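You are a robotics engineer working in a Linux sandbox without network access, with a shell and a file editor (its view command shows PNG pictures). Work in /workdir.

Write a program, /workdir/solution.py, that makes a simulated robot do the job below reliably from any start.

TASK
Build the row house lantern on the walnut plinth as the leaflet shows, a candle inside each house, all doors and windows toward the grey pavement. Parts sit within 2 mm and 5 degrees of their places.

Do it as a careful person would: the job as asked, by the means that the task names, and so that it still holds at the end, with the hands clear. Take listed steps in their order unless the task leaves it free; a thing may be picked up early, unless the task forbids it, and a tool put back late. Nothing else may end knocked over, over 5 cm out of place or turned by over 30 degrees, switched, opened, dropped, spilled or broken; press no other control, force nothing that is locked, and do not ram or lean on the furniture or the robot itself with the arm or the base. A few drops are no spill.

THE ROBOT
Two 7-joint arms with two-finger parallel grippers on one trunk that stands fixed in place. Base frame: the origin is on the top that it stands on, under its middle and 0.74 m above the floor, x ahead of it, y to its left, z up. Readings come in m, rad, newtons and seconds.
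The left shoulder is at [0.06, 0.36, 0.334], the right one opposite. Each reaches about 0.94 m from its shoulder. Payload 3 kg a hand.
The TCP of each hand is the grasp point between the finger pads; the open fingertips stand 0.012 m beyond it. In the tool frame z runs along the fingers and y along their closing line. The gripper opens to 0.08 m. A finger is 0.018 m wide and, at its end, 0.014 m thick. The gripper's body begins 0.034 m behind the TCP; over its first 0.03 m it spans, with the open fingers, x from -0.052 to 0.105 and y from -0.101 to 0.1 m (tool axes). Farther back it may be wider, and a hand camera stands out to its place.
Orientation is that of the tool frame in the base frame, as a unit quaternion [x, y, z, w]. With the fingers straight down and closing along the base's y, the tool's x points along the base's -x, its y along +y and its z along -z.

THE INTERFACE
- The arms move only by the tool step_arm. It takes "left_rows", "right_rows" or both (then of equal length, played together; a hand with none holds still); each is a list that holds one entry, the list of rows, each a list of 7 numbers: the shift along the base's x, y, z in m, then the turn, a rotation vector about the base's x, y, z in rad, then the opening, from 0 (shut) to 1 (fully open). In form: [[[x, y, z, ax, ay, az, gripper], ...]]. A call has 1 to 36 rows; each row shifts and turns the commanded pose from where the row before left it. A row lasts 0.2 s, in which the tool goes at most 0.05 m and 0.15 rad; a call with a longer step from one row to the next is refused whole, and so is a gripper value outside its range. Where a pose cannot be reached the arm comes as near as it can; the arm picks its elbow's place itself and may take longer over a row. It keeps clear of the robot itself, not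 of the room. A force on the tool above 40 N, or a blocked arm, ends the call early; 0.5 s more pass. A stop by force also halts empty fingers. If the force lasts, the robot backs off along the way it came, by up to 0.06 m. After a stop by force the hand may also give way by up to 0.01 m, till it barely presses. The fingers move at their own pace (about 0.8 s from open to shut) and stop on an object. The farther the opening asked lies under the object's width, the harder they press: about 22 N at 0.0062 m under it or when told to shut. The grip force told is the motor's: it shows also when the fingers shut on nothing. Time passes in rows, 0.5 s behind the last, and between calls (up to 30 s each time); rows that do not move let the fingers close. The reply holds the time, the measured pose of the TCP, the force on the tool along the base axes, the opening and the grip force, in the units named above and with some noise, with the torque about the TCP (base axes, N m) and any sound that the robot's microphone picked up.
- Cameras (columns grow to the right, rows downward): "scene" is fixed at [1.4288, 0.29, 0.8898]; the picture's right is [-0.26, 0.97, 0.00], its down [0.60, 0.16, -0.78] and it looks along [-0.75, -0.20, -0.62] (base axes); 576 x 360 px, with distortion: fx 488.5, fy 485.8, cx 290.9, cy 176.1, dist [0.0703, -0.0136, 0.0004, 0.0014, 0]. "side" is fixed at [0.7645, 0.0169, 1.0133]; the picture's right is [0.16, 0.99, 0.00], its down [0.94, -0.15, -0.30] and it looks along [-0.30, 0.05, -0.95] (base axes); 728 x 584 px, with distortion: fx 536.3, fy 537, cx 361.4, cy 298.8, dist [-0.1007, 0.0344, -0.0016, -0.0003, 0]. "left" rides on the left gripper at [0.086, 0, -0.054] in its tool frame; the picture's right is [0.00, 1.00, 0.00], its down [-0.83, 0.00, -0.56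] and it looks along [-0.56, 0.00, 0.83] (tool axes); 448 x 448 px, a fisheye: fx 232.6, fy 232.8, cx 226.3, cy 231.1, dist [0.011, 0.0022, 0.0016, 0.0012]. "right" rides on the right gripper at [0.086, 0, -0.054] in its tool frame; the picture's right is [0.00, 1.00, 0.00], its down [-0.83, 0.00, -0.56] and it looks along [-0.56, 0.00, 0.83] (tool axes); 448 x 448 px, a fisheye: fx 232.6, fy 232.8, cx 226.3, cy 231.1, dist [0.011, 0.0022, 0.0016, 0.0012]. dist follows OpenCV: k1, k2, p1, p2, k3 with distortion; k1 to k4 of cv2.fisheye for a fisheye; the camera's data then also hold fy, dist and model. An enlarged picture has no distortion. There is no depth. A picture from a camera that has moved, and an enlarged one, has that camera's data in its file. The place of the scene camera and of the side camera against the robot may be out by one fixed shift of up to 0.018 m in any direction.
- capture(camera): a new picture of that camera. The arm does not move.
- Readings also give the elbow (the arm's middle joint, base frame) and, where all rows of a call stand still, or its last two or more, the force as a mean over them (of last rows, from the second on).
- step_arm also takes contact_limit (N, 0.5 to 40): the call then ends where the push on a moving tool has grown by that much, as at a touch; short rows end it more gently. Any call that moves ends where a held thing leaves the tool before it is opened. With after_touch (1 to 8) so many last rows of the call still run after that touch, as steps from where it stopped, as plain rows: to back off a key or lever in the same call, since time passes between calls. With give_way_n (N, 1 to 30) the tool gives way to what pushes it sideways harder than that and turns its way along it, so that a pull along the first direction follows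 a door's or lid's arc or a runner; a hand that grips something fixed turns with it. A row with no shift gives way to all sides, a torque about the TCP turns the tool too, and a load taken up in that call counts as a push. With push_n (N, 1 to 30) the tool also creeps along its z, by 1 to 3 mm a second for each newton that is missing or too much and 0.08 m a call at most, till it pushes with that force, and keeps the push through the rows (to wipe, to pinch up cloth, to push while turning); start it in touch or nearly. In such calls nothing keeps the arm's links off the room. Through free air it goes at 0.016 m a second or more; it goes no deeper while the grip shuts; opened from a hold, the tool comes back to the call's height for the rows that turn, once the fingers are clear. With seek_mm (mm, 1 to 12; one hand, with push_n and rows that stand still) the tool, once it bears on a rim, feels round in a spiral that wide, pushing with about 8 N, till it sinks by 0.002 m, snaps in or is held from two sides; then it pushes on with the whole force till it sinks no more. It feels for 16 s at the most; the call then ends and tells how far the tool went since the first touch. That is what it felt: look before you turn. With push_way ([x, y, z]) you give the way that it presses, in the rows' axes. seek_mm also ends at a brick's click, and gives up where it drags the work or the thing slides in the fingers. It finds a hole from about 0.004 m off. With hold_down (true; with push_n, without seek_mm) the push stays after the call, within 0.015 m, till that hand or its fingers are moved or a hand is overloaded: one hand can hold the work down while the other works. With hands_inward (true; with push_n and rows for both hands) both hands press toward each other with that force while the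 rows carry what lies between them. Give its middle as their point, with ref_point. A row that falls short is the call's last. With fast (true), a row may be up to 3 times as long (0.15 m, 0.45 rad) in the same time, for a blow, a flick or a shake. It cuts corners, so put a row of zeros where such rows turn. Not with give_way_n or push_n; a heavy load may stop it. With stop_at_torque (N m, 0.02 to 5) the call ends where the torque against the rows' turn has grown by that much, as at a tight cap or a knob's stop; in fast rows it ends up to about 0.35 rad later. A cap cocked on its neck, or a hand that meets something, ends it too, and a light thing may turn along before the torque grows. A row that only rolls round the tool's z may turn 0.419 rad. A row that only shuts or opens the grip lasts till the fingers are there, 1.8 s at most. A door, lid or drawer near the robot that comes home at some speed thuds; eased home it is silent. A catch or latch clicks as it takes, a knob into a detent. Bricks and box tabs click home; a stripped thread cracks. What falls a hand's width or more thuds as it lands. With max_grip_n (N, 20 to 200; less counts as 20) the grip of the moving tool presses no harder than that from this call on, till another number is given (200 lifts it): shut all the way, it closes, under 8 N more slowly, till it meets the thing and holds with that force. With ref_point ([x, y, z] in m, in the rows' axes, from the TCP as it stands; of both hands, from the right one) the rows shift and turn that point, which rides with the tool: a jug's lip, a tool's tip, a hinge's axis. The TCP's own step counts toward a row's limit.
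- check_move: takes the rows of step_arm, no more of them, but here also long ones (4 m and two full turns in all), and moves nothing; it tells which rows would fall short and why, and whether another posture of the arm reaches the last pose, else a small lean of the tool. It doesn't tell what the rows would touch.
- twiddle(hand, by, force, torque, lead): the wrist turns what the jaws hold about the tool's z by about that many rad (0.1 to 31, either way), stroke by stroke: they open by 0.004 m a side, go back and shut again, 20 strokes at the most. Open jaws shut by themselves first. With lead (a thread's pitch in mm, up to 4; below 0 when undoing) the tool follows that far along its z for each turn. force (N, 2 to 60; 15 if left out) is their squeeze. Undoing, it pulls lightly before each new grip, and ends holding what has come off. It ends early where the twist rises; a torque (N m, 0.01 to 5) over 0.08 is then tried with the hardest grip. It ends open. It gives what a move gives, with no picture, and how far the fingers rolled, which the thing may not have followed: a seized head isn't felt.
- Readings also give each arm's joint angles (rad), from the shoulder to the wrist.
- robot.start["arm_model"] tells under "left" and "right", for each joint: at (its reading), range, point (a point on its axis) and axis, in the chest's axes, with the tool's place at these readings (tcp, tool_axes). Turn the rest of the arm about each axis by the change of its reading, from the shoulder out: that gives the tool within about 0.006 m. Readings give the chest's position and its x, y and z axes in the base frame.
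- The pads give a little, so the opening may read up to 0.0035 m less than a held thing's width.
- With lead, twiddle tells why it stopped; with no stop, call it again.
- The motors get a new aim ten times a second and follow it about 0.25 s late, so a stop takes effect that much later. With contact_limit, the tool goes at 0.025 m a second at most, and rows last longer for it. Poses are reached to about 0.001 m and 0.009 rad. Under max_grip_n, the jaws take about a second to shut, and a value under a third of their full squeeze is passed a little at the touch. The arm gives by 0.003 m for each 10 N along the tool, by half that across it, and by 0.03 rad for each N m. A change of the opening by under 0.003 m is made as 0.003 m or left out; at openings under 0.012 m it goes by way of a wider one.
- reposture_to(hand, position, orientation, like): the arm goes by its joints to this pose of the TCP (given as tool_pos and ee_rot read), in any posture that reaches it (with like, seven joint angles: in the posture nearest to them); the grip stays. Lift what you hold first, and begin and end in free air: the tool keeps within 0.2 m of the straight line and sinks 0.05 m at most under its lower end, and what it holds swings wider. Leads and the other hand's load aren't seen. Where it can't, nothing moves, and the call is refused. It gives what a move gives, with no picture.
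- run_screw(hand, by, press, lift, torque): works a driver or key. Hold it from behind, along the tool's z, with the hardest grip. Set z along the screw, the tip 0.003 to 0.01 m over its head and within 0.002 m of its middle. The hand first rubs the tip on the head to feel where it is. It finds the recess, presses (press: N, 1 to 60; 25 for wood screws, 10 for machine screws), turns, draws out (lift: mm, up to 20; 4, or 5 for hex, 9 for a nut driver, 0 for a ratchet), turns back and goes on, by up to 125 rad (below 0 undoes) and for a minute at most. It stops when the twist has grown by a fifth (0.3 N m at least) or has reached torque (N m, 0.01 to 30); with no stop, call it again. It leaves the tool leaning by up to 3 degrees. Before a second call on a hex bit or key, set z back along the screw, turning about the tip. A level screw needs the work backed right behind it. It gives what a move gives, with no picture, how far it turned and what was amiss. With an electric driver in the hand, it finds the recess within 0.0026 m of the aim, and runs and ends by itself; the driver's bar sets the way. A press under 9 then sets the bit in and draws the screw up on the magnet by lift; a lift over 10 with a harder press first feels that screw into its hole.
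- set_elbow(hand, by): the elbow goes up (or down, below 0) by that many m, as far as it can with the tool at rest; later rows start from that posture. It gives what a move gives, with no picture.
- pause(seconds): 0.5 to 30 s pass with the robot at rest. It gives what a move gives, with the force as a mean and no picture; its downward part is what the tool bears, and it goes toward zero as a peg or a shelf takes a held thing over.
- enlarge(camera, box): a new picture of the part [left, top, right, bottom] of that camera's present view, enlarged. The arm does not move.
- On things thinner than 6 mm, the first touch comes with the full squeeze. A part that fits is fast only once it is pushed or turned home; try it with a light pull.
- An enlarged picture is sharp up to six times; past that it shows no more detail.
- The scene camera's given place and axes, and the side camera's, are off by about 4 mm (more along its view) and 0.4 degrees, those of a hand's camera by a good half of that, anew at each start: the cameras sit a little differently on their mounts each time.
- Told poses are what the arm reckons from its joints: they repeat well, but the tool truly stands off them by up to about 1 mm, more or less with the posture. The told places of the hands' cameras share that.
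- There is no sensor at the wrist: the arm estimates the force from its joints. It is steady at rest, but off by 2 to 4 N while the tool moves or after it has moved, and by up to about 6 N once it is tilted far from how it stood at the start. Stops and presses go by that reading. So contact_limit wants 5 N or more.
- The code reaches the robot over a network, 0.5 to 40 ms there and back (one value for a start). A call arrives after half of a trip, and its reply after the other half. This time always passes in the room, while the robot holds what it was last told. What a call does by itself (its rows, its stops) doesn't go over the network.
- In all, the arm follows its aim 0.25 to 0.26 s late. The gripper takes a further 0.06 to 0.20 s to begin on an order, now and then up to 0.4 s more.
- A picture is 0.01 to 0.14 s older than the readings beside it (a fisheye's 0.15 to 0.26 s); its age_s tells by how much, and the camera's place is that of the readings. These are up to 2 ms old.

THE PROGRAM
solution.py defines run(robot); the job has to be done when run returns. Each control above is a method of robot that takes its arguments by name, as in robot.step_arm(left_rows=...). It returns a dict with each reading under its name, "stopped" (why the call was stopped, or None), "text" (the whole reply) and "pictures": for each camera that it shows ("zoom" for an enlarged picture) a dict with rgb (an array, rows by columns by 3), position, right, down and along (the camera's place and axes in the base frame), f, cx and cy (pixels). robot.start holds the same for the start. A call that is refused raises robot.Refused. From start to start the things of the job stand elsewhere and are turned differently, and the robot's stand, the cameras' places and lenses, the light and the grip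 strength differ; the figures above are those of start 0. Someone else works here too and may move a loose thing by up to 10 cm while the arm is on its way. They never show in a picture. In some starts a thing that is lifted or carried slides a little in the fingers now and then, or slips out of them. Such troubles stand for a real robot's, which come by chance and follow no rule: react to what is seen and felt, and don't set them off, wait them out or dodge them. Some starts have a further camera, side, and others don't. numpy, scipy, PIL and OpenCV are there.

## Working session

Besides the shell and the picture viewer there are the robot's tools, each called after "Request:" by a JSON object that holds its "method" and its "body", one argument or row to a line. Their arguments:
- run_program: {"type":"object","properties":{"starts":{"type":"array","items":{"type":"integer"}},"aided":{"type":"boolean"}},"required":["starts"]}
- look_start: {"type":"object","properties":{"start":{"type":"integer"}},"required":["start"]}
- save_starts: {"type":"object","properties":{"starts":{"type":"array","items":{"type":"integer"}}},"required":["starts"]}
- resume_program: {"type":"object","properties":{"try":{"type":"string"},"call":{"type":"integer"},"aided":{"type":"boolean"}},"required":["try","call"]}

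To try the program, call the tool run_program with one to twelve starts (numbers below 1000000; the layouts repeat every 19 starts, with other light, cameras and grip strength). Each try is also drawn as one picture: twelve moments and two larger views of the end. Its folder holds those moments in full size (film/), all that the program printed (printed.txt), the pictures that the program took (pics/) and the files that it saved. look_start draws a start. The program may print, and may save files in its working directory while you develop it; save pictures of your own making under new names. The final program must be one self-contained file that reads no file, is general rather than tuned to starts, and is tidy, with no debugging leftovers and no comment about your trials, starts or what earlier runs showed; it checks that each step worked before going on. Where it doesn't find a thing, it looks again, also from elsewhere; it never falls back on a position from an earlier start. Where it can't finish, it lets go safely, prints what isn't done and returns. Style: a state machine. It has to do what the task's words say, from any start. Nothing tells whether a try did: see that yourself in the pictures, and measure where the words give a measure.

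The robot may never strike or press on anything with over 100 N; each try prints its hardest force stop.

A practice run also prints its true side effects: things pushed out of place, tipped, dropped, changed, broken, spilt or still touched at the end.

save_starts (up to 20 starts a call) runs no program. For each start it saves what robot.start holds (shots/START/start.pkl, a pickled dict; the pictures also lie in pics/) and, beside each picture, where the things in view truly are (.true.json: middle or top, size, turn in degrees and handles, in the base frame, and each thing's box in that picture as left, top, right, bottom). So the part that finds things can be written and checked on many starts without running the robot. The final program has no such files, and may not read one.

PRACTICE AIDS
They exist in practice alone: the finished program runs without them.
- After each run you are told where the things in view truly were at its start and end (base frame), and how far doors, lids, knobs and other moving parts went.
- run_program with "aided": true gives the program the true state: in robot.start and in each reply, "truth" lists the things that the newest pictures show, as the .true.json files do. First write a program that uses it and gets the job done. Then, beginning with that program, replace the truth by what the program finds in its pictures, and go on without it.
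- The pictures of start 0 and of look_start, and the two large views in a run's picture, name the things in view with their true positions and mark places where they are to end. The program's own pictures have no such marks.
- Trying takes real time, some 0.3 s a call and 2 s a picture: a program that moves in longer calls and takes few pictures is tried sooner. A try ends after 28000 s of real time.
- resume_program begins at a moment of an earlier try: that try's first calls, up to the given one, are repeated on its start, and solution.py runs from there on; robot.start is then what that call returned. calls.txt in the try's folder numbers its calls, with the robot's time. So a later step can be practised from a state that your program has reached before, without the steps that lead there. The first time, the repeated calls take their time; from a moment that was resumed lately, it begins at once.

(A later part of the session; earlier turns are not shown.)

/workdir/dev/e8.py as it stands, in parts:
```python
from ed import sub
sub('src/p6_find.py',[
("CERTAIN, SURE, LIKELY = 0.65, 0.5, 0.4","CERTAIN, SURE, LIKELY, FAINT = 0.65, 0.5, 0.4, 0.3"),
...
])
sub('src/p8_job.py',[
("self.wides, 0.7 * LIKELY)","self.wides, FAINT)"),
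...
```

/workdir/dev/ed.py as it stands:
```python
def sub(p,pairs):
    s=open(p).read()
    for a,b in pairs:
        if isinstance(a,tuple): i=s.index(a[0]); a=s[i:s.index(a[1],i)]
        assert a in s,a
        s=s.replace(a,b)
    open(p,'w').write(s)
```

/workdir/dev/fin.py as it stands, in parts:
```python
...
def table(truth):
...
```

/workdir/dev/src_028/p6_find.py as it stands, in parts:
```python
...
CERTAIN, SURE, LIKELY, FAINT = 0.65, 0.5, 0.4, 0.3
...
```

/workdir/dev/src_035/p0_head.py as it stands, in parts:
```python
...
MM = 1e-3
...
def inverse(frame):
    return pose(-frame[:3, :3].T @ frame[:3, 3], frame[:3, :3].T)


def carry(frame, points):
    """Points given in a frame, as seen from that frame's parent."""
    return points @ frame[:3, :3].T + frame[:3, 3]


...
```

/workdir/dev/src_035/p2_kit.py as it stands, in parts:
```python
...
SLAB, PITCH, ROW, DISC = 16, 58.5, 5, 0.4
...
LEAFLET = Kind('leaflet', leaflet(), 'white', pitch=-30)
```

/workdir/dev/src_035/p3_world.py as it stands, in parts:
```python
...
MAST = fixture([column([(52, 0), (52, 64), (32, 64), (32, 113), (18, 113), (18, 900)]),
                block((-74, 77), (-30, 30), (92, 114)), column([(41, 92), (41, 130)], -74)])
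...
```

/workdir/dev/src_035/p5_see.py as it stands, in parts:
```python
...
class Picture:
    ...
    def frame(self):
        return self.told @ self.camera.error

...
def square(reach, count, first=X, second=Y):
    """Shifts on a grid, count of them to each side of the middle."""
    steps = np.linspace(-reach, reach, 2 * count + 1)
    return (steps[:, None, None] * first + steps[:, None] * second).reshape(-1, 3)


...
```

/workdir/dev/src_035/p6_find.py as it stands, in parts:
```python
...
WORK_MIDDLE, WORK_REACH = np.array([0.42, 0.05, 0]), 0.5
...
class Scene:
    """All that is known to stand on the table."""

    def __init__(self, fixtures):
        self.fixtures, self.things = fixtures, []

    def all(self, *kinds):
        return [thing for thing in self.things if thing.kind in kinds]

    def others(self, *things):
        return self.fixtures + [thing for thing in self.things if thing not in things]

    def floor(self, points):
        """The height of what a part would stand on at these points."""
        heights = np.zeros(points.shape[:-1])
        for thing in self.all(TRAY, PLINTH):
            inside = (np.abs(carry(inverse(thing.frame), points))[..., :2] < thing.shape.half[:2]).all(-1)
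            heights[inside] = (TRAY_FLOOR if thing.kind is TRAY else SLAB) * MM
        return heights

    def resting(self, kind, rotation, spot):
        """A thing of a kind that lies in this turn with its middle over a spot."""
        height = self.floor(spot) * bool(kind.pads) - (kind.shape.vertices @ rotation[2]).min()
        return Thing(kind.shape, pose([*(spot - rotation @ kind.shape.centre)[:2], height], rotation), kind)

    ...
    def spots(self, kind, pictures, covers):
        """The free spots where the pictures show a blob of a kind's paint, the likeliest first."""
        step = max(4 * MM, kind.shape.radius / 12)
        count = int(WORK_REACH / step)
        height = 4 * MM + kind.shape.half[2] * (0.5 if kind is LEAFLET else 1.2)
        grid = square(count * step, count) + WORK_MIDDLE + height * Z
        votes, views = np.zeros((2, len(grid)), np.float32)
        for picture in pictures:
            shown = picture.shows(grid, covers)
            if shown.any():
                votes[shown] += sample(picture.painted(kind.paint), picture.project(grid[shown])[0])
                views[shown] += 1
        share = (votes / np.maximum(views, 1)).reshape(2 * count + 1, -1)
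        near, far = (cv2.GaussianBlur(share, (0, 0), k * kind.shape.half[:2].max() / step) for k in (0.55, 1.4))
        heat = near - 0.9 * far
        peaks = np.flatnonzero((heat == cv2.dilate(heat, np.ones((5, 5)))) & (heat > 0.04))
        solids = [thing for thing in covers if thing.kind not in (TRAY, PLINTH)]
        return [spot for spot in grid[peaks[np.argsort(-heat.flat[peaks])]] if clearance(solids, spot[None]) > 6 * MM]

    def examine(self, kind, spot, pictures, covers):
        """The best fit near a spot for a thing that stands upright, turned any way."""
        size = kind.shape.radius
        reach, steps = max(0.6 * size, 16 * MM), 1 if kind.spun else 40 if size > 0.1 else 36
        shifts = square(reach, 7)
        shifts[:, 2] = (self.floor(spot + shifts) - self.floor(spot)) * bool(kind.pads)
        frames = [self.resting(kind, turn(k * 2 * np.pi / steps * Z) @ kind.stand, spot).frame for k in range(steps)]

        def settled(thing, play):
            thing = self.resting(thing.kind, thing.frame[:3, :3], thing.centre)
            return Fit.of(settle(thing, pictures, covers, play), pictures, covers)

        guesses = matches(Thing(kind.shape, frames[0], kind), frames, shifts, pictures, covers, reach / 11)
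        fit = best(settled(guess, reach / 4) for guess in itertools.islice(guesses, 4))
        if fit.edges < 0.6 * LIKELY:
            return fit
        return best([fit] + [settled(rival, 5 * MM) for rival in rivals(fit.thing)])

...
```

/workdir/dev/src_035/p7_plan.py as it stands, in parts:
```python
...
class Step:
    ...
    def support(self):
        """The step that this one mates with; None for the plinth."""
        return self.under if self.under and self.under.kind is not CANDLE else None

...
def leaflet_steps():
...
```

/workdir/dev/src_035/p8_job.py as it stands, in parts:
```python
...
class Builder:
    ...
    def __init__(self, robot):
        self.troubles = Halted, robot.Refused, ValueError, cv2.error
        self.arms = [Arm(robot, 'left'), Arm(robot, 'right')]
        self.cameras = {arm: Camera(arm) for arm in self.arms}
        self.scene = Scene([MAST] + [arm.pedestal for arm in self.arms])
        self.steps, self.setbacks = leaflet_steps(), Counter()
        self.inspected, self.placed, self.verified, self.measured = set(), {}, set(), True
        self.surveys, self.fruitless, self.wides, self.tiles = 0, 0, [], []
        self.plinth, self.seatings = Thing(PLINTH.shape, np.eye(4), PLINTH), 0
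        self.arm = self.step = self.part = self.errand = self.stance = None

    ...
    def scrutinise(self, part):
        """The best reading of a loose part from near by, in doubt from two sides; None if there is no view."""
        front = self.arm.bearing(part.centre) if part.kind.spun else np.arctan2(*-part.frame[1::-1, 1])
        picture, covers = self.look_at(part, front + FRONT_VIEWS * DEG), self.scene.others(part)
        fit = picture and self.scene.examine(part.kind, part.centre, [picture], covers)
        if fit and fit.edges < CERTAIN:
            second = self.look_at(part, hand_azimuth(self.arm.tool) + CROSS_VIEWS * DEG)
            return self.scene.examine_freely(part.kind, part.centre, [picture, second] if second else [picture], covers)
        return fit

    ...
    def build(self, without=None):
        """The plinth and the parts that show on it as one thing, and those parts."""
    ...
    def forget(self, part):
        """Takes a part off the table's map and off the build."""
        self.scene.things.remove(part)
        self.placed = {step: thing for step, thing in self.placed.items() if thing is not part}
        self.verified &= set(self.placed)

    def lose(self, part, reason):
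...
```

```bash
cd /workdir/dev; ls; cat x_log.py x_fault.py x_resume.py; cat rp.py; cat t_g203.py
```

```text
all_big.sh
all_st.sh
base.py
build.py
chk.py
col.sh
e1.py
e2.py
e3.py
e4.py
e5.py
e6.py
e7.py
e8.py
ed.py
end31.txt
fin.py
kin0.py
last.py
lint.py
mc
meas.py
mont.py
mont2.py
moves.py
off.py
par1.pkl
par2.pkl
rp.py
scene_10.pkl
scene_13.pkl
scene_15.pkl
scene_24.pkl
scene_3.pkl
scene_8.pkl
sf1.py
sf2.py
sf3.py
sf4.py
shapefit.py
src
src_019
src_021
src_024
src_025
src_028
src_030
src_035
stats.py
t_215.py
t_arm.py
t_balls.py
t_bias.py
t_big.py
t_big2.py
t_big3.py
t_blk.py
t_cal.py
t_cal2.py
t_caut.py
t_chain.py
t_col.py
t_es.py
t_find.py
t_find2.py
t_find3.py
t_flip.py
t_flip2.py
t_fp.py
t_fp2.py
t_fp3.py
t_free.py
t_g203.py
t_grip.py
t_h3.py
t_h4.py
t_held.py
t_held2.py
t_j6.py
t_map.py
t_mast.py
t_mast2.py
t_mc.py
t_mem.py
t_moves.py
t_nr.py
t_off.py
t_off2.py
t_peg.py
t_pl.py
t_plan.py
t_plan0.py
t_q.py
t_rel.py
t_rel2.py
t_rep.py
t_sh.py
t_sing.py
t_slips.py
t_st.py
t_st2.py
t_sv.py
t_time.py
t_track.py
t_track2.py
t_tree.py
t_v2.py
t_ver.py
t_why.py
t_why2.py
t_why3.py
t_why4.py
t_why5.py
t_why6.py
t_why7.py
t_why8.py
tr1.py
util.py
vw.py
x_fault.py
x_fault2.py
x_fault3.py
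x_log.py
x_mast.py
x_resume.py
x_survey.py
x_trim.py
import pickle as _pk, time as _time, traceback as _tb
_DBG=open('debug.txt','w'); _print=print
def print(*a):
    s=' '.join(map(str,a)); _DBG.write(s+'\n'); _DBG.flush()
    if s.startswith('Setback with the '): _print('@%d'%_ROBOT.n,s[17:].replace(' of panel',''))
    elif s.startswith(('Setback','Not done','The ','SUM')): _print(s)
def _say(*a): print('   ',*a)
class _Log:
    def __init__(s,robot): s.r=robot; s.start=robot.start; s.Refused=robot.Refused; s.log=[]; s.n=0; s.t=0; s.truth={}
    def __getattr__(s,name):
        f=getattr(s.r,name)
        def call(**kw):
            s.n+=1; t=_time.time()
            try: rep=f(**kw)
            except s.Refused as e: s.log.append((name,kw,str(e),0)); raise
            c=dict(rep); c['pictures']={k:{a:b for a,b in v.items() if a!='rgb'} for k,v in rep.get('pictures',{}).items()}
            s.t=rep.get('time',s.t); s.last=rep
            if rep.get('stopped'): _say('stopped@%d:'%s.n,str(rep['stopped'])[8:90])
            if name=='check_move' and 'would fall short' in rep['text']: _say('refused way@%d'%s.n)
            s.log.append((name,kw,c,_time.time()-t)); return rep
        return call
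def _fs(fit): return 'e%.2f p%.2f s%.0f'%(fit.edges,fit.paint,fit.seen*1e3)
def _err(thing):
    tr=[t for t in (getattr(_ROBOT,'last',{}).get('truth') or [])]
    if not tr: return ''
    t=min(tr,key=lambda t:length(np.array(t['centre'])-thing.centre)); d=(thing.frame[:3,3]-np.array(t['centre']))[:2]*1e3
    if length(d)>30: return ''
    return 'err %.1f %.1f y%.1f'%(*d,0 if thing.kind.spun else wrapped(heading(thing.frame)-t['yaw']*DEG)/DEG)
def _wrap(owner,name,after):
    f=getattr(owner,name) if not isinstance(owner,dict) else owner[name]
    def g(*a,**k):
        r=f(*a,**k); after(r,*a); return r
    if isinstance(owner,dict): owner[name]=g
    else: setattr(owner,name,g)
_wrap(Builder,'refit',lambda r,b,t,p,*a:_say('refit@%d'%_ROBOT.n,t.kind.name,_fs(r),'moved',((r.thing.frame-t.frame)[:3,3]*1e3).round(1),_err(r.thing)))
_wrap(globals(),'settle_held',lambda r,t,p:_say('held@%d'%_ROBOT.n,_fs(r),'moved',((r.thing.frame-t.frame)[:3,3]@p.tool[:3,:3]*1e3).round(1),'turn %.1f'%(mismatch(r.thing,t.frame)[2]/DEG),_err(r.thing)))
for _n in ('examine','examine_freely'): _wrap(Scene,_n,lambda r,s,k,spot,pics,c,_n=_n:(_STATE=='inspect' or _n!='examine') and _say('%s@%d'%(_n,_ROBOT.n),r.thing.kind.name,len(pics),_fs(r),'lean %.0f'%(lean(r.thing.frame)/DEG),_err(r.thing)))
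_wrap(Builder,'follow_build',lambda r,b,*a:_say('build@%d'%_ROBOT.n,r,_err(b.plinth)))
_wrap(Arm,'feel_down',lambda r,a,*x:_say('feel %.1f'%(r*1e3),'force',_ROBOT.last.get(a.name+'_contact_force')))
#_wrap(globals(),'mismatch',lambda r,*a:_STATE=='verify' and _say('mismatch %.2f %.2f mm %.1f deg'%(r[0]*1e3,r[1]*1e3,r[2]/DEG),((inverse(a[1])@a[0].frame)[:2,3]*1e3).round(1)))
_wrap(Arm,'trim',lambda r,a,e:_say('trim',((a.tool-e)[:3,3]*1e3).round(1)))
def _gauge(b,pictures,f=Builder.gauge):
    e0=b.camera.error; r=f(b,pictures); d=inverse(e0)@b.camera.error; P=r[b.plinth].frame
    if b.placed:
        _say('gauge@%d'%_ROBOT.n,len(pictures),'views cam',(d[:3,3]*1e3).round(1),(turn_between(np.eye(3),d[:3,:3])/DEG).round(2),'plinth e%.2f'%Fit.of(r[b.plinth],pictures,b.scene.others(b.plinth),MM).edges,_err(r[b.plinth]))
        _say(' '.join('%d(%.1f %.1f z%.1f y%.1f e%.0f)'%(i,*((inverse(P@s.place)@r[b.placed[s]].frame)[:3,3]*1e3),0 if s.kind.spun else heading(inverse(P)@r[b.placed[s]].frame)/DEG,100*Fit.of(r[b.placed[s]],pictures,b.scene.others(b.placed[s]),MM).edges) for i,s in enumerate(b.steps) if b.placed.get(s) in r and len(b.above(s))<2))
    return r
Builder.gauge=_gauge
def _bundle(cam,things,pics):
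    n=6+4*len(things)+6*len(pics); F=np.zeros(n); F[:3]=(2*MM)**-2; F[3:6]=(.2*DEG)**-2
    for k,t in enumerate(things): F[6+4*k:10+4*k]=np.array([5*MM,5*MM,1*MM,(.01 if t.kind.spun else 5)*DEG])**-2
    o=6+4*len(things)
    for i in range(len(pics)): F[o+6*i:o+6*i+6]=[(.5*MM)**-2]*3+[(.04*DEG)**-2]*3
    moved=np.zeros(n)
    for reach in (2,1.5,1,.7,.5,.5):
        M=np.diag(F); g=-F*moved
        for i,p in enumerate(pics):
            for k,t in enumerate(things):
                ol=Outline.of(t,p,lambda P:p.shows(P,[c for c in things if c is not t]))
                if len(ol.points)<8: continue
                off,w=ol.offsets(p,reach*MM); J=np.zeros((len(off),n)); J[:,6+4*k:10+4*k]=ol.leverage(t.centre)[:,[0,1,2,5]]
                J[:,:6]=J[:,o+6*i:o+6*i+6]=-ol.leverage(p.eye)@np.kron(np.eye(2),p.frame[:3,:3]); M+=J.T*w@J; g+=J.T*w@off
        s=np.linalg.solve(M,g); moved+=s
        for k,t in enumerate(things): a=s[6+4*k:10+4*k]; t.frame=nudged(t.frame,np.r_[a[:3],0,0,a[3]],t.centre)
        cam.error=cam.error@pose(s[:3],turn(s[3:6]))
        for i,p in enumerate(pics): a=s[o+6*i:o+6*i+6]; p.told=p.told@cam.error@pose(a[:3],turn(a[3:]))@inverse(cam.error)
    return moved[:6]
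def _measure(b):
    cam=b.camera; pics=[]; c=b.plinth.centre+.04*Z
    for az in (-90,-135,180,135,90,45,0,-45):
        if b.go_to([cam.viewpoint(c,heading(b.plinth.frame)+az*DEG,sl*DEG,d) for d in(.3,.36,.45) for sl in(50,40,28)]): pics.append(cam.picture_of(c,.145))
    steps=[s for s in b.steps if s in b.placed and s.kind is not CANDLE]; things=[b.plinth]+[b.placed[s] for s in steps]
    m=_bundle(cam,things,pics); print('MEASURE',len(pics),'views; camera',(m[:3]*1e3).round(1),(m[3:]/DEG).round(2))
    for s in steps:
        e=inverse(b.plinth.frame@s.place)@b.placed[s].frame
        _WORST.append((round(length(e[:2,3])*1e3,1),round(e[2,3]*1e3,1),s.kind.name))
        print('OFF %-20s %d %5.1f %5.1f %5.1f yaw %4.1f'%(s.kind.name,s.panel,*(e[:3,3]*1e3),0 if s.kind.spun else heading(e)/DEG))
_finish=Builder.finish; _WORST=[]; _CPU=[0]
def _fin(b):
    try:
        if b.placed and not b.arm.load: _measure(b)
    except Exception: _tb.print_exc()
    return _finish(b)
Builder.finish=_fin
_STATE=None; _T0=_time.time(); _SNAP=[]
def _snapshot(b): return dict(n=_ROBOT.n,state=_STATE,things=[(t.kind.name,t.kind is PLINTH,t.frame.copy()) for t in b.scene.things],cams={a.name:(c.error.copy(),c.gains) for a,c in b.cameras.items()},
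    load=b.arm and b.arm.load and (b.arm.load.kind.name,b.arm.load.frame.copy()),step=b.step and b.steps.index(b.step),placed={b.steps.index(s):b.scene.things.index(t) for s,t in b.placed.items() if t in b.scene.things})
def _state(name):
    f=getattr(Builder,name)
    def g(b):
        global _STATE
        _STATE=name; _SNAP.append(_snapshot(b)); t=_time.process_time()
        try: r=f(b)
        except (ValueError,cv2.error): _tb.print_exc(); raise
        cpu=_time.process_time()-t; _CPU.append(cpu)
        extra=''
        if name=='choose': extra='== %s'%b.step
        if name=='plan' and r is State.APPROACH: s=b.stance; extra='%s final=%s az%.0f tilt%.0f gap%.0f at %s'%(b.arm.name,b.errand.final,hand_azimuth(s.tool)/DEG,np.arcsin(s.tool[2,0])/DEG,s.gap*1e3,inverse(s.grip.frame)[:3,3].round(3))
        if name=='grasp': extra='gap %.1f'%(b.arm.gap*1e3)
        if name in('survey','take_stock'): extra='%d things'%len(b.scene.things)
        if name=='calibrate': extra='%s %s'%((b.camera.error[:3,3]*1e3).round(1),(turn_between(np.eye(3),b.camera.error[:3,:3])/DEG).round(2))
        if extra or cpu>5: print('%s>%s n%d t%.0f real%.0f cpu%.0f %s'%(name,r.name,_ROBOT.n,_ROBOT.t,_time.time()-_T0,cpu,extra))
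        return r
    setattr(Builder,name,g)
for _s in State:
    if _s is not State.DONE: _state(_s.name.lower())
_run=run
def run(robot):
    global _ROBOT
    _ROBOT=p=_Log(robot)
    try: _run(p)
    finally:
        import resource; print('SUM calls %d t %.0f real %.0f maxcpu %.0f rss %.0f worst %s'%(p.n,p.t,_time.time()-_T0,max(_CPU),resource.getrusage(0).ru_maxrss/1024,' '.join(map(str,max(_WORST,default=())))))
        _pk.dump(dict(start=robot.start,log=p.log,snaps=_SNAP),open('calls.pkl','wb'))
_FAULT={}
_transport=Builder.transport
def _faulty(b):
    if not _FAULT:
        rng=np.random.default_rng(int(abs(b.arms[0].robot.start['left_tool_pos'][0]*b.arms[0].robot.start['right_tool_pos'][1])*1e8))
        d=rng.choice(17,6,replace=False).tolist()
        _FAULT.update(rng=rng,drops=set(d),late=d[0])
    rng,i,arm=_FAULT['rng'],b.steps.index(b.step),b.arm
    if i in _FAULT['drops'] and b.errand.final:
        def drive(poses):
            _FAULT['drops'].discard(i); k=int(len(poses)*rng.uniform(.3,.8)) if i==_FAULT['late'] else int(rng.integers(3,7)); z=arm.tool[2,3]; Arm.drive(arm,poses[:k])
            arm.grip(arm.gap+.008); arm.grip(0)
            raise Halted('INJ row %d up %.0f'%(k,(arm.tool[2,3]-z)*1e3))
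        arm.drive=drive
    try: return _transport(b)
    finally: arm.__dict__.pop('drive',None)
Builder.transport=_faulty
# resume: the models come from the first reading of the same start, the arms' readings from now
_run2=run; _init=Builder.__init__
def _init2(b,robot):
    robot.start=_pk.load(open('/workdir/runs/033_start215/calls.pkl','rb'))['start']; _init(b,robot); now=robot.pause(seconds=0.5)
    for a in b.arms: a.read(now); a.order=min(a.gap,WIDE_OPEN)
    b.arm=b.arms[0]
Builder.__init__=_init2
"""replay helper: rebuild the program's state at a call of a run"""
from off import *
for f in sorted(glob.glob('/workdir/dev/src/p8*.py')): exec(compile(open(f).read(),f,'exec'))
K={k.name:k for k in list(KINDS.values())+[TRAY,LEAFLET,PLINTH]}
def ortho_frame(f):
    U,_,V=np.linalg.svd(f[:3,:3]); return pose(f[:3,3],U@V)
class Run:
    def __init__(s,name):
        s.dir='/workdir/runs/'+name; s.d=pickle.load(open(s.dir+'/calls.pkl','rb')); s.log=s.d['log']; s.snaps=s.d['snaps']
        files=sorted(glob.glob(s.dir+'/pics/*_zoom.png'),key=lambda f:int(f.split('/')[-1].split('_')[0]))
        s.files=dict(zip([i+1 for i,l in enumerate(s.log) if l[0]=='enlarge' and isinstance(l[2],dict)],files))
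    def at(s,n):
        """builder as it was at the state that made call n, arm readings after call n"""
        class R: start=s.d['start']; Refused=RuntimeError; check_move=staticmethod(lambda **k:{'text':''})
        b=Builder(R); sn=[x for x in s.snaps if x['n']<n][-1]; b.snap=sn
        b.scene.things=[Thing(K[k].shape,ortho_frame(f),K[k]) for k,_,f in sn['things']]
        b.plinth=(b.scene.all(PLINTH) or [None])[0]
        b.placed={b.steps[i]:b.scene.things[j] for i,j in sn['placed'].items()}
        b.step=None if sn['step'] is None else b.steps[sn['step']]
        rep=[c for _,_,c,_ in s.log[:n] if isinstance(c,dict) and 'left_tool_pos' in c][-1]
        for a in b.arms:
            a.read(rep); c=b.cameras[a]; c.error,c.gains=sn['cams'][a.name]
        b.arm=b.arms[0]
        if sn['load']: k=K[sn['load'][0]]; b.arm.load=Thing(k.shape,sn['load'][1],k)
        b.truth=([c['truth'] for _,_,c,_ in s.log[:n] if isinstance(c,dict) and c.get('truth')] or [None])[-1]
        return b
    def pic(s,n,b=None):
        b=b or s.at(n); name,kw,c,_=s.log[n-1]; d=dict(c['pictures']['zoom']); d['rgb']=cv2.imread(s.files[n])[:,:,::-1].copy()
        a=b.arms[kw['camera']=='right']; return b,Picture(b.cameras[a],d)
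"""measures a final build from its last pictures (runs without a log)"""
from rp import *
import json
def measure(name,row):
    T=np.array([[float(v) for v in t.split()] for t in row.split(';')]); b=Builder(type('R',(),dict(start=Run('033_start215').d['start'],Refused=RuntimeError)))
    cam=b.cameras[b.arms[0]]; b.arm=b.arms[0]; b.plinth.frame=pose((T[0,0]*MM,T[0,1]*MM,0),turn(T[0,3]*DEG*Z)); b.scene.things=[b.plinth]
    for s in b.steps: b.placed[s]=Thing(s.kind.shape,b.plinth.frame@s.place,s.kind); b.scene.things.append(b.placed[s])
    fs=sorted(glob.glob('/workdir/runs/%s/pics/*_zoom.png'%name),key=lambda f:int(f.split('/')[-1].split('_')[0]))[-4:]; pics=[]
    for f in fs:
        d=json.load(open(f[:-3]+'json')); d['rgb']=cv2.imread(f)[:,:,::-1].copy(); p=Picture(cam,d); p.hand=[]; pics.append(p)
    cam.balance(pics,square(.2,30)+b.plinth.frame[:3,3])
    for _ in range(3):
        r=b.gauge(pics); b.move_build(r[b.plinth].frame)
    P=r[b.plinth].frame; off={s:(inverse(P@s.place)@r[b.placed[s]].frame)[:3,3]*1e3 for s in b.steps if b.placed[s] in r}; w=sorted(off,key=lambda s:-length(off[s][:2]))[:3]
    print(name[-3:],'plinth',(P[:2,3]*1e3).round(1),'%.1f'%(heading(P)/DEG),'|',', '.join('%s %.1f'%(s.kind.name,length(off[s][:2])) for s in w),'| trees',[(round(float(length(off[s][:2])),1),round(float(off[s][2]),1)) for s in off if s.kind is TREE],flush=True)
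for line in open(sys.argv[2]):
    n,row=line.split(':'); measure('%s_start%s'%(sys.argv[1],n),row)
```

```bash
cd /workdir; for d in runs/03[0-6]_*; do echo "$d: $(grep -v '^SUM' $d/printed.txt | sed -e 's/Setback with the //' -e 's/ of panel//' | cut -c1-70 | sort | uniq -c | awk '{$1=$1};1' | tr '\n' '|' | cut -c1-420)"; done; cat dev/t_slips.py
```

```text
runs/030_start78: 1 @702 tree 8: there is no way to carry it|1 @712 tree 8: a part is set aside|1 The lantern is built.|
runs/030_start79: 1 @234 teal ground floor 3: a part is set aside|1 @513 teal upper floor 5: it is 1.2 mm and 0.3 degrees off|1 @527 teal upper floor 5: stopped in row 5 (left hand): the held thing|1 @790 tree 8: there is no way to carry it|1 @801 tree 8: a part is set aside|1 The lantern is built.|
runs/030_start80: 1 @284 yellow ground floor 3: the fingers do not hold it|
runs/030_start81: 1 @319 red upper floor 4: the fingers do not hold it|1 @479 teal upper floor 5: stopped in row 5 (left hand): the held thing|1 The lantern is built.|
runs/030_start82: 1 @105 candle 2: the fingers do not hold it|1 @113 candle 2: the part has gone|1 @796 tree 8: it does not go down|1 The lantern is built.|
runs/030_start83: 1 The lantern is built.|
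runs/030_start84: 1 @244 teal ground floor 3: a part is set aside|1 @579 mansard roof 6: a part is set aside|1 @763 chimney pot 7: it is 1.7 mm and 0.0 degrees off|1 The lantern is built.|
runs/030_start85: 1 @199 red ground floor 3: it does not go down|1 @259 yellow ground floor 3: the part has gone|1 @332 yellow ground floor 3: stopped in row 5 (left hand): the held thi|1 @713 flat roof 6: stopped in row 5 (left hand): the held thing left th|1 The lantern is built.|
runs/030_start86: 1 The lantern is built.|
runs/030_start87: 1 The lantern is built.|
runs/030_start88: 1 @240 teal ground floor 3: a part is set aside|1 @339 red upper floor 4: the part has gone|1 @624 mansard roof 6: a part is set aside|1 @716 flat roof 6: it is 1.3 mm and 0.5 degrees off|1 The lantern is built.|
runs/030_start89: 1 @398 yellow upper floor 4: stopped in row 5 (left hand): the held thin|1 @621 mansard roof 6: a part is set aside|1 @644 mansard roof 6: there is no way down|1 The lantern is built.|
runs/031_start200: 1 The lantern is built.|
runs/031_start201: 1 The lantern is built.|
runs/031_start202: 1 The lantern is built.|1 mansard roof 6: a part is set aside|1 teal ground floor 3: a part is set aside|2 teal upper floor 4: the grip no longer fits|1 teal upper floor 5: stopped in row 4 (left hand): the held thing left|1 teal upper floor 5: there is no way down|
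runs/031_start203: 1 The lantern is built.|1 red upper floor 4: the hand met something|1 tree 8: there is no way down|
runs/031_start204: 1 The lantern is built.|1 candle 2: it does not go down|1 mansard roof 6: a part is set aside|
runs/031_start205: 1 The lantern is built.|1 chimney pot 7: a part is set aside|1 tree 8: it does not go down|
runs/031_start206: 1 The lantern is built.|1 flat roof 6: it is 1.6 mm and 0.2 degrees off|1 tree 8: a part is set aside|1 tree 8: there is no way to carry it|
runs/031_start207: 1 The lantern is built.|1 tree 8: a part is set aside|1 tree 8: there is no way down|1 tree 8: there is no way to carry it|
runs/031_start208: 1 The lantern is built.|1 teal ground floor 3: the fingers do not hold it|1 teal ground floor 3: the part has gone|1 yellow ground floor 3: stopped in row 5 (left hand): the held thing le|
runs/031_start209: 1 The lantern is built.|1 candle 2: it does not go down|1 red ground floor 3: it does not go down|1 teal upper floor 5: the part has gone|
runs/032_start210: 1 The lantern is built.|1 chimney pot 7: the fingers do not hold it|1 chimney pot 7: the part has gone|
runs/032_start211: 1 The lantern is built.|1 gable roof 6: it is 1.7 mm and 0.2 degrees off|1 tree 8: a part is set aside|1 tree 8: there is no way to carry it|
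runs/032_start212: 1 The lantern is built.|1 teal ground floor 3: a part is set aside|1 teal ground floor 3: the fingers do not hold it|1 teal ground floor 3: the part has gone|
runs/032_start213: 1 The lantern is built.|1 yellow upper floor 4: stopped in row 5 (left hand): the held thing lef|
runs/032_start214: 1 The lantern is built.|1 tree 8: it does not go down|2 tree 8: there is no way down|
runs/032_start215: 1 Not done: the red ground floor 3, the teal ground floor of panel 3, th|1 red ground floor 3: a part is set aside|1 red ground floor 3: the hand met something|8 red ground floor 3: there is no way to grip it|2 teal ground floor 3: a part is set aside|8 teal ground floor 3: there is no way to grip it|1 yellow ground floor 3: a part is set aside|1 yellow ground floor 3: it found no way there; nothing moved|
runs/032_start216: 1 The lantern is built.|1 flat roof 6: it is 1.2 mm and 0.7 degrees off|
runs/032_start217: 1 The lantern is built.|1 mansard roof 6: a part is set aside|1 teal ground floor 3: a part is set aside|
runs/032_start218: 1 The lantern is built.|1 candle 2: the fingers do not hold it|1 candle 2: the part has gone|1 flat roof 6: it does not go down|
runs/033_start202: 1 @199 red ground floor 3: there is no room above the part|1 @242 teal ground floor 3: there is no room above the part|1 @267 teal ground floor 3: a part is set aside|1 @304 yellow ground floor 3: there is no room above the part|1 @366 red upper floor 4: there is no room above the part|1 @405 teal upper floor 4: there is no room above the part|1 @454 yellow upper floor 4: there is no room above the part|1 @508 teal u
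runs/033_start208: 1 @152 candle 2: it does not go down|1 @196 red ground floor 3: there is no room above the part|1 @236 teal ground floor 3: there is no room above the part|1 @281 yellow ground floor 3: there is no room above the part|1 @340 red upper floor 4: there is no room above the part|1 @358 red upper floor 4: stopped in row 5 (left hand): the held thing l|1 @457 teal upper floor 4: there is no room above the part|1 @506 yello
runs/033_start215: 1 @525 gable roof 6: the fingers do not hold it|1 @534 gable roof 6: the part has gone|1 The lantern is built.|
runs/033_start218: 1 @152 candle 2: the fingers do not hold it|1 @160 candle 2: the part has gone|1 @234 candle 2: it does not go down|1 @282 red ground floor 3: there is no room above the part|1 @320 teal ground floor 3: there is no room above the part|1 @363 yellow ground floor 3: there is no room above the part|1 @419 red upper floor 4: there is no room above the part|1 @456 teal upper floor 4: there is no room above the part|1 @497
runs/034_start215: 1 @201 red ground floor 3: a part is set aside|1 The lantern is built.|
runs/035_start202: 1 @199 red ground floor 3: a part is set aside|1 @260 teal ground floor 3: a part is set aside|1 @322 yellow ground floor 3: a part is set aside|1 @340 yellow ground floor 3: stopped in row 5 (left hand): the held thi|1 @465 red upper floor 4: a part is set aside|1 @532 teal upper floor 4: a part is set aside|1 @557 teal upper floor 4: a part is set aside|1 @620 yellow upper floor 4: there is no way down|1 @630 yello
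runs/035_start205: 1 @1056 tree 8: it does not go down|1 @197 red ground floor 3: the part has gone|1 @280 red ground floor 3: a part is set aside|1 @341 teal ground floor 3: a part is set aside|1 @409 yellow ground floor 3: a part is set aside|1 @485 red upper floor 4: a part is set aside|1 @539 teal upper floor 4: there is no way down|1 @549 teal upper floor 4: a part is set aside|1 @615 yellow upper floor 4: a part is set aside|1 @7
runs/035_start208: 1 @200 red ground floor 3: a part is set aside|1 @263 teal ground floor 3: a part is set aside|1 @325 yellow ground floor 3: a part is set aside|1 @401 red upper floor 4: a part is set aside|1 @467 teal upper floor 4: a part is set aside|1 @527 yellow upper floor 4: a part is set aside|1 @610 teal upper floor 5: a part is set aside|1 @722 mansard roof 6: stopped in row 5 (left hand): the held thing left|1 @970 tree 8
runs/035_start218: 1 @214 red ground floor 3: a part is set aside|1 @271 teal ground floor 3: a part is set aside|1 @331 yellow ground floor 3: a part is set aside|1 @407 red upper floor 4: a part is set aside|1 @464 teal upper floor 4: a part is set aside|1 @526 yellow upper floor 4: a part is set aside|1 @599 teal upper floor 5: a part is set aside|1 The lantern is built.|
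runs/036_start229: 1 The lantern is built.|1 candle 2: the fingers do not hold it|1 candle 2: the part has gone|1 tree 8: the part has slipped out|
runs/036_start230: 1 The lantern is built.|
runs/036_start231: 1 The lantern is built.|1 gable roof 6: it is 1.7 mm and 0.3 degrees off|2 teal ground floor 3: a part is set aside|1 teal ground floor 3: the part has slipped out|
runs/036_start232: 1 The lantern is built.|1 candle 2: the fingers do not hold it|1 candle 2: the part has gone|
runs/036_start233: 1 The lantern is built.|1 candle 2: the part has gone|2 tree 8: it does not go down|2 tree 8: there is no way down|
runs/036_start234: 1 Not done: the teal upper floor 5, the gable roof of panel 6, the mansa|1 teal upper floor 5: it is 1.1 mm and 0.5 degrees off|8 teal upper floor 5: no such part is to be seen|1 teal upper floor 5: the part has slipped out|
runs/036_start235: 1 The lantern is built.|1 teal ground floor 3: the fingers do not hold it|1 teal ground floor 3: the part has gone|1 teal upper floor 4: a part is set aside|1 teal upper floor 4: the part has slipped out|1 tree 8: there is no way down|
runs/036_start236: 1 The lantern is built.|1 mansard roof 6: a part is set aside|1 red ground floor 3: the part has slipped out|1 teal ground floor 3: a part is set aside|2 teal ground floor 3: the part has slipped out|1 teal upper floor 5: it is 1.2 mm and 0.2 degrees off|1 teal upper floor 5: it is 1.3 mm and 0.1 degrees off|1 tree 8: the part has slipped out|
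runs/036_start237: 1 The lantern is built.|1 chimney pot 7: there is no way down|
import glob,os,pickle,numpy as np
for d in sorted(glob.glob('/workdir/runs/0[23]*/calls.pkl')):
    name=d.split('/')[-2]; src=open(os.path.dirname(d)+'/solution.py').read()
    if 'fault' in src.split('def run(robot)')[1].lower(): continue
    D=pickle.load(open(d,'rb')); log=D['log']
    for i,(n,kw,c,dt) in enumerate(log):
        if isinstance(c,dict) and 'left the tool' in str(c.get('stopped')):
            sn=[s for s in D['snaps'] if s['n']<=i][-1]; kind=sn['load'] and sn['load'][0]
            pre=[cc for _,_,cc,_ in log[:i] if isinstance(cc,dict) and 'left_tool_pos' in cc][-1]
            nxt=[s for s in D['snaps'] if s['n']>i and s['state']=='plan']
            t=[f for k,_,f in nxt[0]['things'] if k==kind] if nxt else []
            f=min(t,key=lambda f:np.linalg.norm(f[:2,3]-c['left_tool_pos'][:2])) if t else np.eye(4)
            print(name[4:],i+1,sn['state'],kind,c['stopped'][8:17],'from',np.round(pre['left_tool_pos'],2),'at',np.round(c['left_tool_pos'],2),'lands',f[:3,3].round(2),'lean %.0f'%np.degrees(np.arccos(min(1,f[2,2]))))
```

```bash
cd /workdir; cat dev/src/p1_mesh.py; cat dev/off.py; cat dev/vw.py
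```

```text
# ---------------------------------------------------------------- shapes

def loft(rings, paints):
    """A solid through anticlockwise rings (mm), closed at both ends.

    paints names the colour of each band between two rings, or of all; '-' is no set colour.
    """
    rings = np.array(rings, float) * MM
    paints = paints.split()
    return rings, paints * (len(rings) - 1) if len(paints) == 1 else paints


def boxy(profile, paints, x=0.0, y=0.0):
    """A loft of rectangles, each given as half width, half depth and height."""
    return loft([[(x + i * a, y + j * b, z) for i, j in ((1, -1), (1, 1), (-1, 1), (-1, -1))]
                 for a, b, z in profile], paints)


def block(xs, ys, zs, paint='-'):
    a, b = np.ptp(xs) / 2, np.ptp(ys) / 2
    return boxy([(0, 0, zs[0]), (a, b, zs[0]), (a, b, zs[1]), (0, 0, zs[1])], paint, np.mean(xs), np.mean(ys))


def circle(radius, sides):
    angles = np.arange(sides) * 2 * np.pi / sides
    return 2 * radius / (1 + np.cos(np.pi / sides)) * np.stack([np.cos(angles), np.sin(angles)], 1)


def lathed(profile, paints, x=0.0, y=0.0, sides=24):
    """A loft of circles, each given as radius and height."""
    return loft([[(x + a, y + b, z) for a, b in circle(r, sides)] for r, z in profile], paints)


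def patch(outline, paint):
    """A flat patch of paint that shows on the side from which its outline runs anticlockwise."""
    middle = [np.mean(outline, 0)] * len(outline)
    return loft([middle, outline, middle], '- ' + paint)


def prisms_of(rings):
    """Upright prisms that enclose a loft: centre, half sizes and the radius of the corners."""
    for lower, upper in zip(rings, rings[1:]):
        rise = upper[:, 2].min() - lower[:, 2].max()
        if rise < 1 * MM:
            continue
        steps = 1 + int(np.abs(upper - lower)[:, :2].max() / (7 * MM))
        for step in range(steps):
            points = np.concatenate([lower + (upper - lower) * (step + k) / steps for k in (0, 1)])
            half = np.ptp(points, axis=0) / 2
            yield [*(points.min(0) + half), *half, half[:2].min() if len(lower) > 4 else 0]


class Shape:
    """The faces, edges, colours and bulk of a thing.  Its origin is the middle of its foot."""

    def __init__(self, lofts, spacing=2 * MM, bulk=None):
        self.lofts, quads, paints, edges = lofts, [], [], []
        for rings, bands in lofts:
            sides = rings.shape[1]
            after = np.roll(rings, -1, axis=1)
            quads.append(np.stack([rings[:-1], after[:-1], after[1:], rings[1:]], 2).reshape(-1, 4, 3))
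            face = len(paints) + np.arange(len(bands) * sides).reshape(-1, sides)
            paints += [paint for paint in bands for _ in range(sides)]
            for i, j in itertools.product(range(len(bands)), range(sides)):
                edges.append((rings[i, j], rings[i + 1, j], face[i, j], face[i, j - 1]))
                if i:
                    edges.append((rings[i, j], after[i, j], face[i, j], face[i - 1, j]))
        self.quads = np.concatenate(quads)
        self.paints = np.array(paints)
        areas = np.cross(self.quads[:, 2] - self.quads[:, 0], self.quads[:, 3] - self.quads[:, 1]) / 2
        self.normals, self.areas = unit(areas), length(areas)
        self.vertices = np.unique(self.quads.reshape(-1, 3).round(6), axis=0)
        self.prisms = np.array([prism for rings, _ in bulk or lofts for prism in prisms_of(rings)])
        low, high = (self.prisms[:, :3] - self.prisms[:, 3:6]).min(0), (self.prisms[:, :3] + self.prisms[:, 3:6]).max(0)
        self.centre, self.half = (high + low) / 2, (high - low) / 2
        self.radius = length(self.half)
        self.sample_edges(edges, spacing)
        self.sample_faces(2 * spacing)
        self.hull = np.concatenate([self.edge_points, self.skin])

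    def sample_edges(self, edges, spacing):
        starts, ends, first, second = (np.array(column) for column in zip(*edges))
        bend = dots(self.normals[first], self.normals[second])
        spans = length(ends - starts)
        counts = ((bend < 0.9999) & (spans > 0.7 * MM)) * np.maximum(1, np.round(spans / spacing)).astype(int)
        edge = np.repeat(np.arange(len(counts)), counts)
        share = (np.concatenate([np.arange(n) for n in counts]) + 0.5) / counts[edge]
        self.edge_points = starts[edge] + share[:, None] * (ends - starts)[edge]
        self.edge_ways = unit(ends - starts)[edge]
        self.edge_spans = spans[edge] / counts[edge]
        self.edge_faces = np.stack([first, second], 1)[edge]
        self.edge_creased = (bend < np.cos(40 * DEG))[edge]

    def sample_faces(self, spacing):
        count = int(self.areas.sum() / spacing ** 2)
        steps = np.arange(count) + 0.5
        self.skin_faces = np.searchsorted(np.cumsum(self.areas), steps / count * self.areas.sum())
        u, v = (0.1 + 0.8 * (steps * ratio % 1)[:, None] for ratio in (0.7548777, 0.5698403))
        a, b, c, d = self.quads[self.skin_faces].transpose(1, 0, 2)
        self.skin = (a + u * (b - a)) * (1 - v) + (d + u * (c - d)) * v

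    def facing(self, eye):
        return dots(self.normals, eye - self.quads[:, 0]) > 1e-9

    def hides(self, eye, points):
        """Which points lie behind one of the faces, as seen from an eye."""
        front = self.facing(eye)
        corners, normals, rays = self.quads[front] - eye, self.normals[front], points - eye
        behind = rays @ normals.T < dots(normals, corners[:, 0]) - 0.05 * MM
        for fence in np.cross(corners, np.roll(corners, -1, axis=1)).transpose(1, 2, 0):
            behind &= rays @ fence <= 1e-16
        return behind.any(1)

    def edges_seen(self, eye):
        """The edge samples that show from an eye, as outline or as crease."""
        fronts = self.facing(eye)[self.edge_faces].sum(1)
        index = np.flatnonzero((fronts == 1) | (fronts == 2) & self.edge_creased)
        return index[~self.hides(eye, self.edge_points[index])]

    def skin_seen(self, eye):
        """The painted samples that show from an eye, and how squarely they face it."""
        slant = dots(self.normals[self.skin_faces], unit(eye - self.skin))
        index = np.flatnonzero((slant > 0.15) & (self.paints[self.skin_faces] != '-'))
        index = index[~self.hides(eye, self.skin[index])]
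        return index, slant[index]

    def crossed(self, eye, points):
        """Which lines of sight from an eye pass through the bulk on the way to their points."""
        rays = (points - eye)[:, None] + 1e-12
        centres, halves = self.prisms[:, :3] - eye, self.prisms[:, 3:6] - 0.5 * MM
        first, second = (centres - halves) / rays, (centres + halves) / rays
        enter, leave = np.minimum(first, second).max(2), np.maximum(first, second).min(2)
        return ((enter < leave) & (enter < 1) & (leave > 0)).any(1)

    def distance(self, points):
        """How far points lie outside the bulk; negative inside."""
        corner = self.prisms[:, 6]
        beyond = np.abs(points[:, None] - self.prisms[:, :3]) - self.prisms[:, 3:6]
        x, y, z = beyond[..., 0] + corner, beyond[..., 1] + corner, beyond[..., 2]
        flat = np.hypot(np.maximum(x, 0), np.maximum(y, 0)) + np.minimum(np.maximum(x, y), 0) - corner
        return (np.hypot(np.maximum(flat, 0), np.maximum(z, 0)) + np.minimum(np.maximum(flat, z), 0)).min(1)
"""offline: rebuild Picture objects from a log.pkl"""
from util import *
import sys,time
_loadsample=None
for f in sorted(glob.glob('/workdir/dev/src/p[0-7]*.py')): exec(compile(open(f).read(),f,'exec'))
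KINDS={'walnut plinth':PLINTH,'battery candle':CANDLE,'chimney pot':CHIMNEY,'gable roof piece':GABLE,'flat roof piece':FLAT,'mansard roof piece':MANSARD,'model tree':TREE}
for c in COLOURS: KINDS[c+' ground floor piece']=GROUND[c]; KINDS[c+' upper floor piece']=UPPER[c]
def from_truth(t):
    k=KINDS[t['name']]; c=np.array(t['centre']); yaw=t['yaw']*DEG
    z=0.005 if c[2]-k.shape.half[2]>0.0025 else 0
    return Thing(k.shape,pose((c[0],c[1],z),turn(Z*yaw)),k)
def load(path):
    d=pickle.load(open(path,'rb'))
    class R: start=d['start']
    arm=Arm(R,'left'); cam=Camera(arm); pics={}
    for z in d['log']:
        arm.tool,arm.gap=z['tool'],z['gap']; pics.setdefault(z['tag'],[]).append(Picture(cam,z))
    pts=square(0.3,30)+(0.42,0.05,0); cam.balance(pics['wide'],pts)
    return cam,pics,d['truth']
def draw(pic,things,z=1,covers=None):
    im=cv2.resize(np.clip(pic.balanced,0,255).astype(np.uint8),None,fx=z,fy=z)
    for t in things:
        o=Outline.of(t,pic,(lambda p:pic.frames(p)) if t in pic.hand else (lambda p:pic.shows(p,[c for c in (things if covers is None else covers) if c is not t and c not in pic.hand])))
        for u in (pic.project(o.points)[0]+.5)*z-.5: cv2.circle(im,tuple(int(round(v*8)) for v in u),5,(0,255,255),-1,cv2.LINE_AA,3)
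    return im[::-1,::-1]
LOGS=sorted(glob.glob('/workdir/runs/00[89]*/log.pkl'))
"""vw.py [-r] RUN:CALL ... : zoom pictures, raw (-r) or with the model that the program had"""
from rp import *
ims=[]; runs={}; raw='-r' in sys.argv
for a in [a for a in sys.argv[1:] if a!='-r']:
    name,n=a.split(':'); r=runs.get(name) or Run(name); runs[name]=r; n=min(r.files,key=lambda k:abs(k-int(n)))
    b,p=r.pic(n); im=np.ascontiguousarray(draw(p,[] if raw else b.scene.things)); im=cv2.resize(im,(340,340),interpolation=cv2.INTER_AREA); cv2.putText(im,'%s:%d'%(name[-2:],n),(4,16),0,.6,(255,255,255),2); ims.append(im)
save('/tmp/a.png',grid(ims,4))
```

```bash
cd /workdir/dev; cat > /tmp/e1.py <<'EOF'
from ed import sub
sub('src/p3_world.py',[('''    def hides(self, eye, points):
        rays, towards''','''    def height(self, points):
        """How high the thing, standing upright, rises over or just beside points; 0 elsewhere."""
        local, prisms = carry(inverse(self.frame), points), self.shape.prisms
        over = (np.abs(local[..., None, :2] - prisms[:, :2]) < prisms[:, 3:5] + 2 * MM).all(-1)
        return (over * (self.frame[2, 3] + prisms[:, 2] + prisms[:, 5])).max(-1)

    def hides(self, eye, points):
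        rays, towards''')])
sub('src/p6_find.py',[('''    """All that is known to stand on the table."""

    def __init__(self, fixtures):
        self.fixtures, self.things = fixtures, []
''','''    """All that is known to stand on the table; built holds those of the things that are in their places."""

    def __init__(self, fixtures, built=()):
        self.fixtures, self.built, self.things = fixtures, built, []
'''),
('''        """The height of what a part would stand on at these points."""
''','''        """The height of the table, a tray or the plinth at these points."""
'''),
('''    def resting(self, kind, rotation, spot):
        """A thing of a kind that lies in this turn with its middle over a spot."""
        height = self.floor(spot) * bool(kind.pads) - (kind.shape.vertices @ rotation[2]).min()
''','''    def support(self, kind, points):
        """The height of what a thing of a kind would lie on at these points; a part may have fallen on a house."""
        houses = [thing.height(points) for thing in self.built if not thing.kind.spun]
        return np.max([self.floor(points)] + houses, 0) * bool(kind.pads)

    def is_perched(self, part):
        """Whether a loose part lies on the build."""
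        return self.support(part.kind, part.centre) >= SLAB * MM

    def resting(self, kind, rotation, spot):
        """A thing of a kind that lies in this turn with its middle over a spot."""
        height = self.support(kind, spot) - (kind.shape.vertices @ rotation[2]).min()
'''),
('''        height = 4 * MM + kind.shape.half[2] * (0.5 if kind is LEAFLET else 1.2)
        grid = square(count * step, count) + WORK_MIDDLE + height * Z
''','''        grid = square(count * step, count) + WORK_MIDDLE
        grid[:, 2] = np.maximum(4 * MM, self.support(kind, grid)) + kind.shape.half[2] * (0.5 if kind is LEAFLET else 1.2)
'''),
('''        shifts[:, 2] = (self.floor(spot + shifts) - self.floor(spot)) * bool(kind.pads)
''','''        shifts[:, 2] = self.support(kind, spot + shifts) - self.support(kind, spot)
''')])
sub('src/p8_job.py',[('''        self.scene = Scene([MAST] + [arm.pedestal for arm in self.arms])
        self.steps, self.setbacks = leaflet_steps(), Counter()
        self.inspected, self.placed, self.verified, self.measured = set(), {}, set(), True
''','''        self.steps, self.setbacks = leaflet_steps(), Counter()
        self.inspected, self.placed, self.verified, self.measured = set(), {}, set(), True
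        self.scene = Scene([MAST] + [arm.pedestal for arm in self.arms], self.placed.values())
'''),
('''        self.placed = {step: thing for step, thing in self.placed.items() if thing is not part}
        self.verified &= set(self.placed)
''','''        for step in [step for step, thing in self.placed.items() if thing is part]:
            del self.placed[step]
            self.verified.discard(step)
'''),
('''        if fit and fit.edges < CERTAIN:
            second''','''        if fit and (fit.edges < CERTAIN or self.scene.is_perched(fit.thing)):
            second''')])
EOF
PYTHONPATH=. python3 /tmp/e1.py; ls ../runs/036_start234/pics | sort -n | sed -n '280,300p' | tr '\n' ' '; cat ../runs/036_start234/pics/$(ls ../runs/036_start234/pics | sort -n | grep json | sed -n 150p); grep -c enlarge ../runs/036_start234/calls.txt;  head -510 ../runs/036_start234/calls.txt | grep -c enlarge
```

```text
613_zoom.png 614_zoom.json 614_zoom.png 615_zoom.json 615_zoom.png 616_zoom.json 616_zoom.png 617_zoom.json 617_zoom.png 621_zoom.json 621_zoom.png 622_zoom.json 622_zoom.png 623_zoom.json 623_zoom.png 624_zoom.json 624_zoom.png 625_zoom.json 625_zoom.png 629_zoom.json 629_zoom.png {"position": [0.2869, -0.0551, 0.2932], "right": [-0.9884, -0.1516, -0.0051], "down": [-0.127, 0.8085, 0.5747], "along": [-0.083, 0.5687, -0.8184], "f": 1043.2, "cx": 222.9, "cy": 226.7, "age_s": 0.229}469
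103
```

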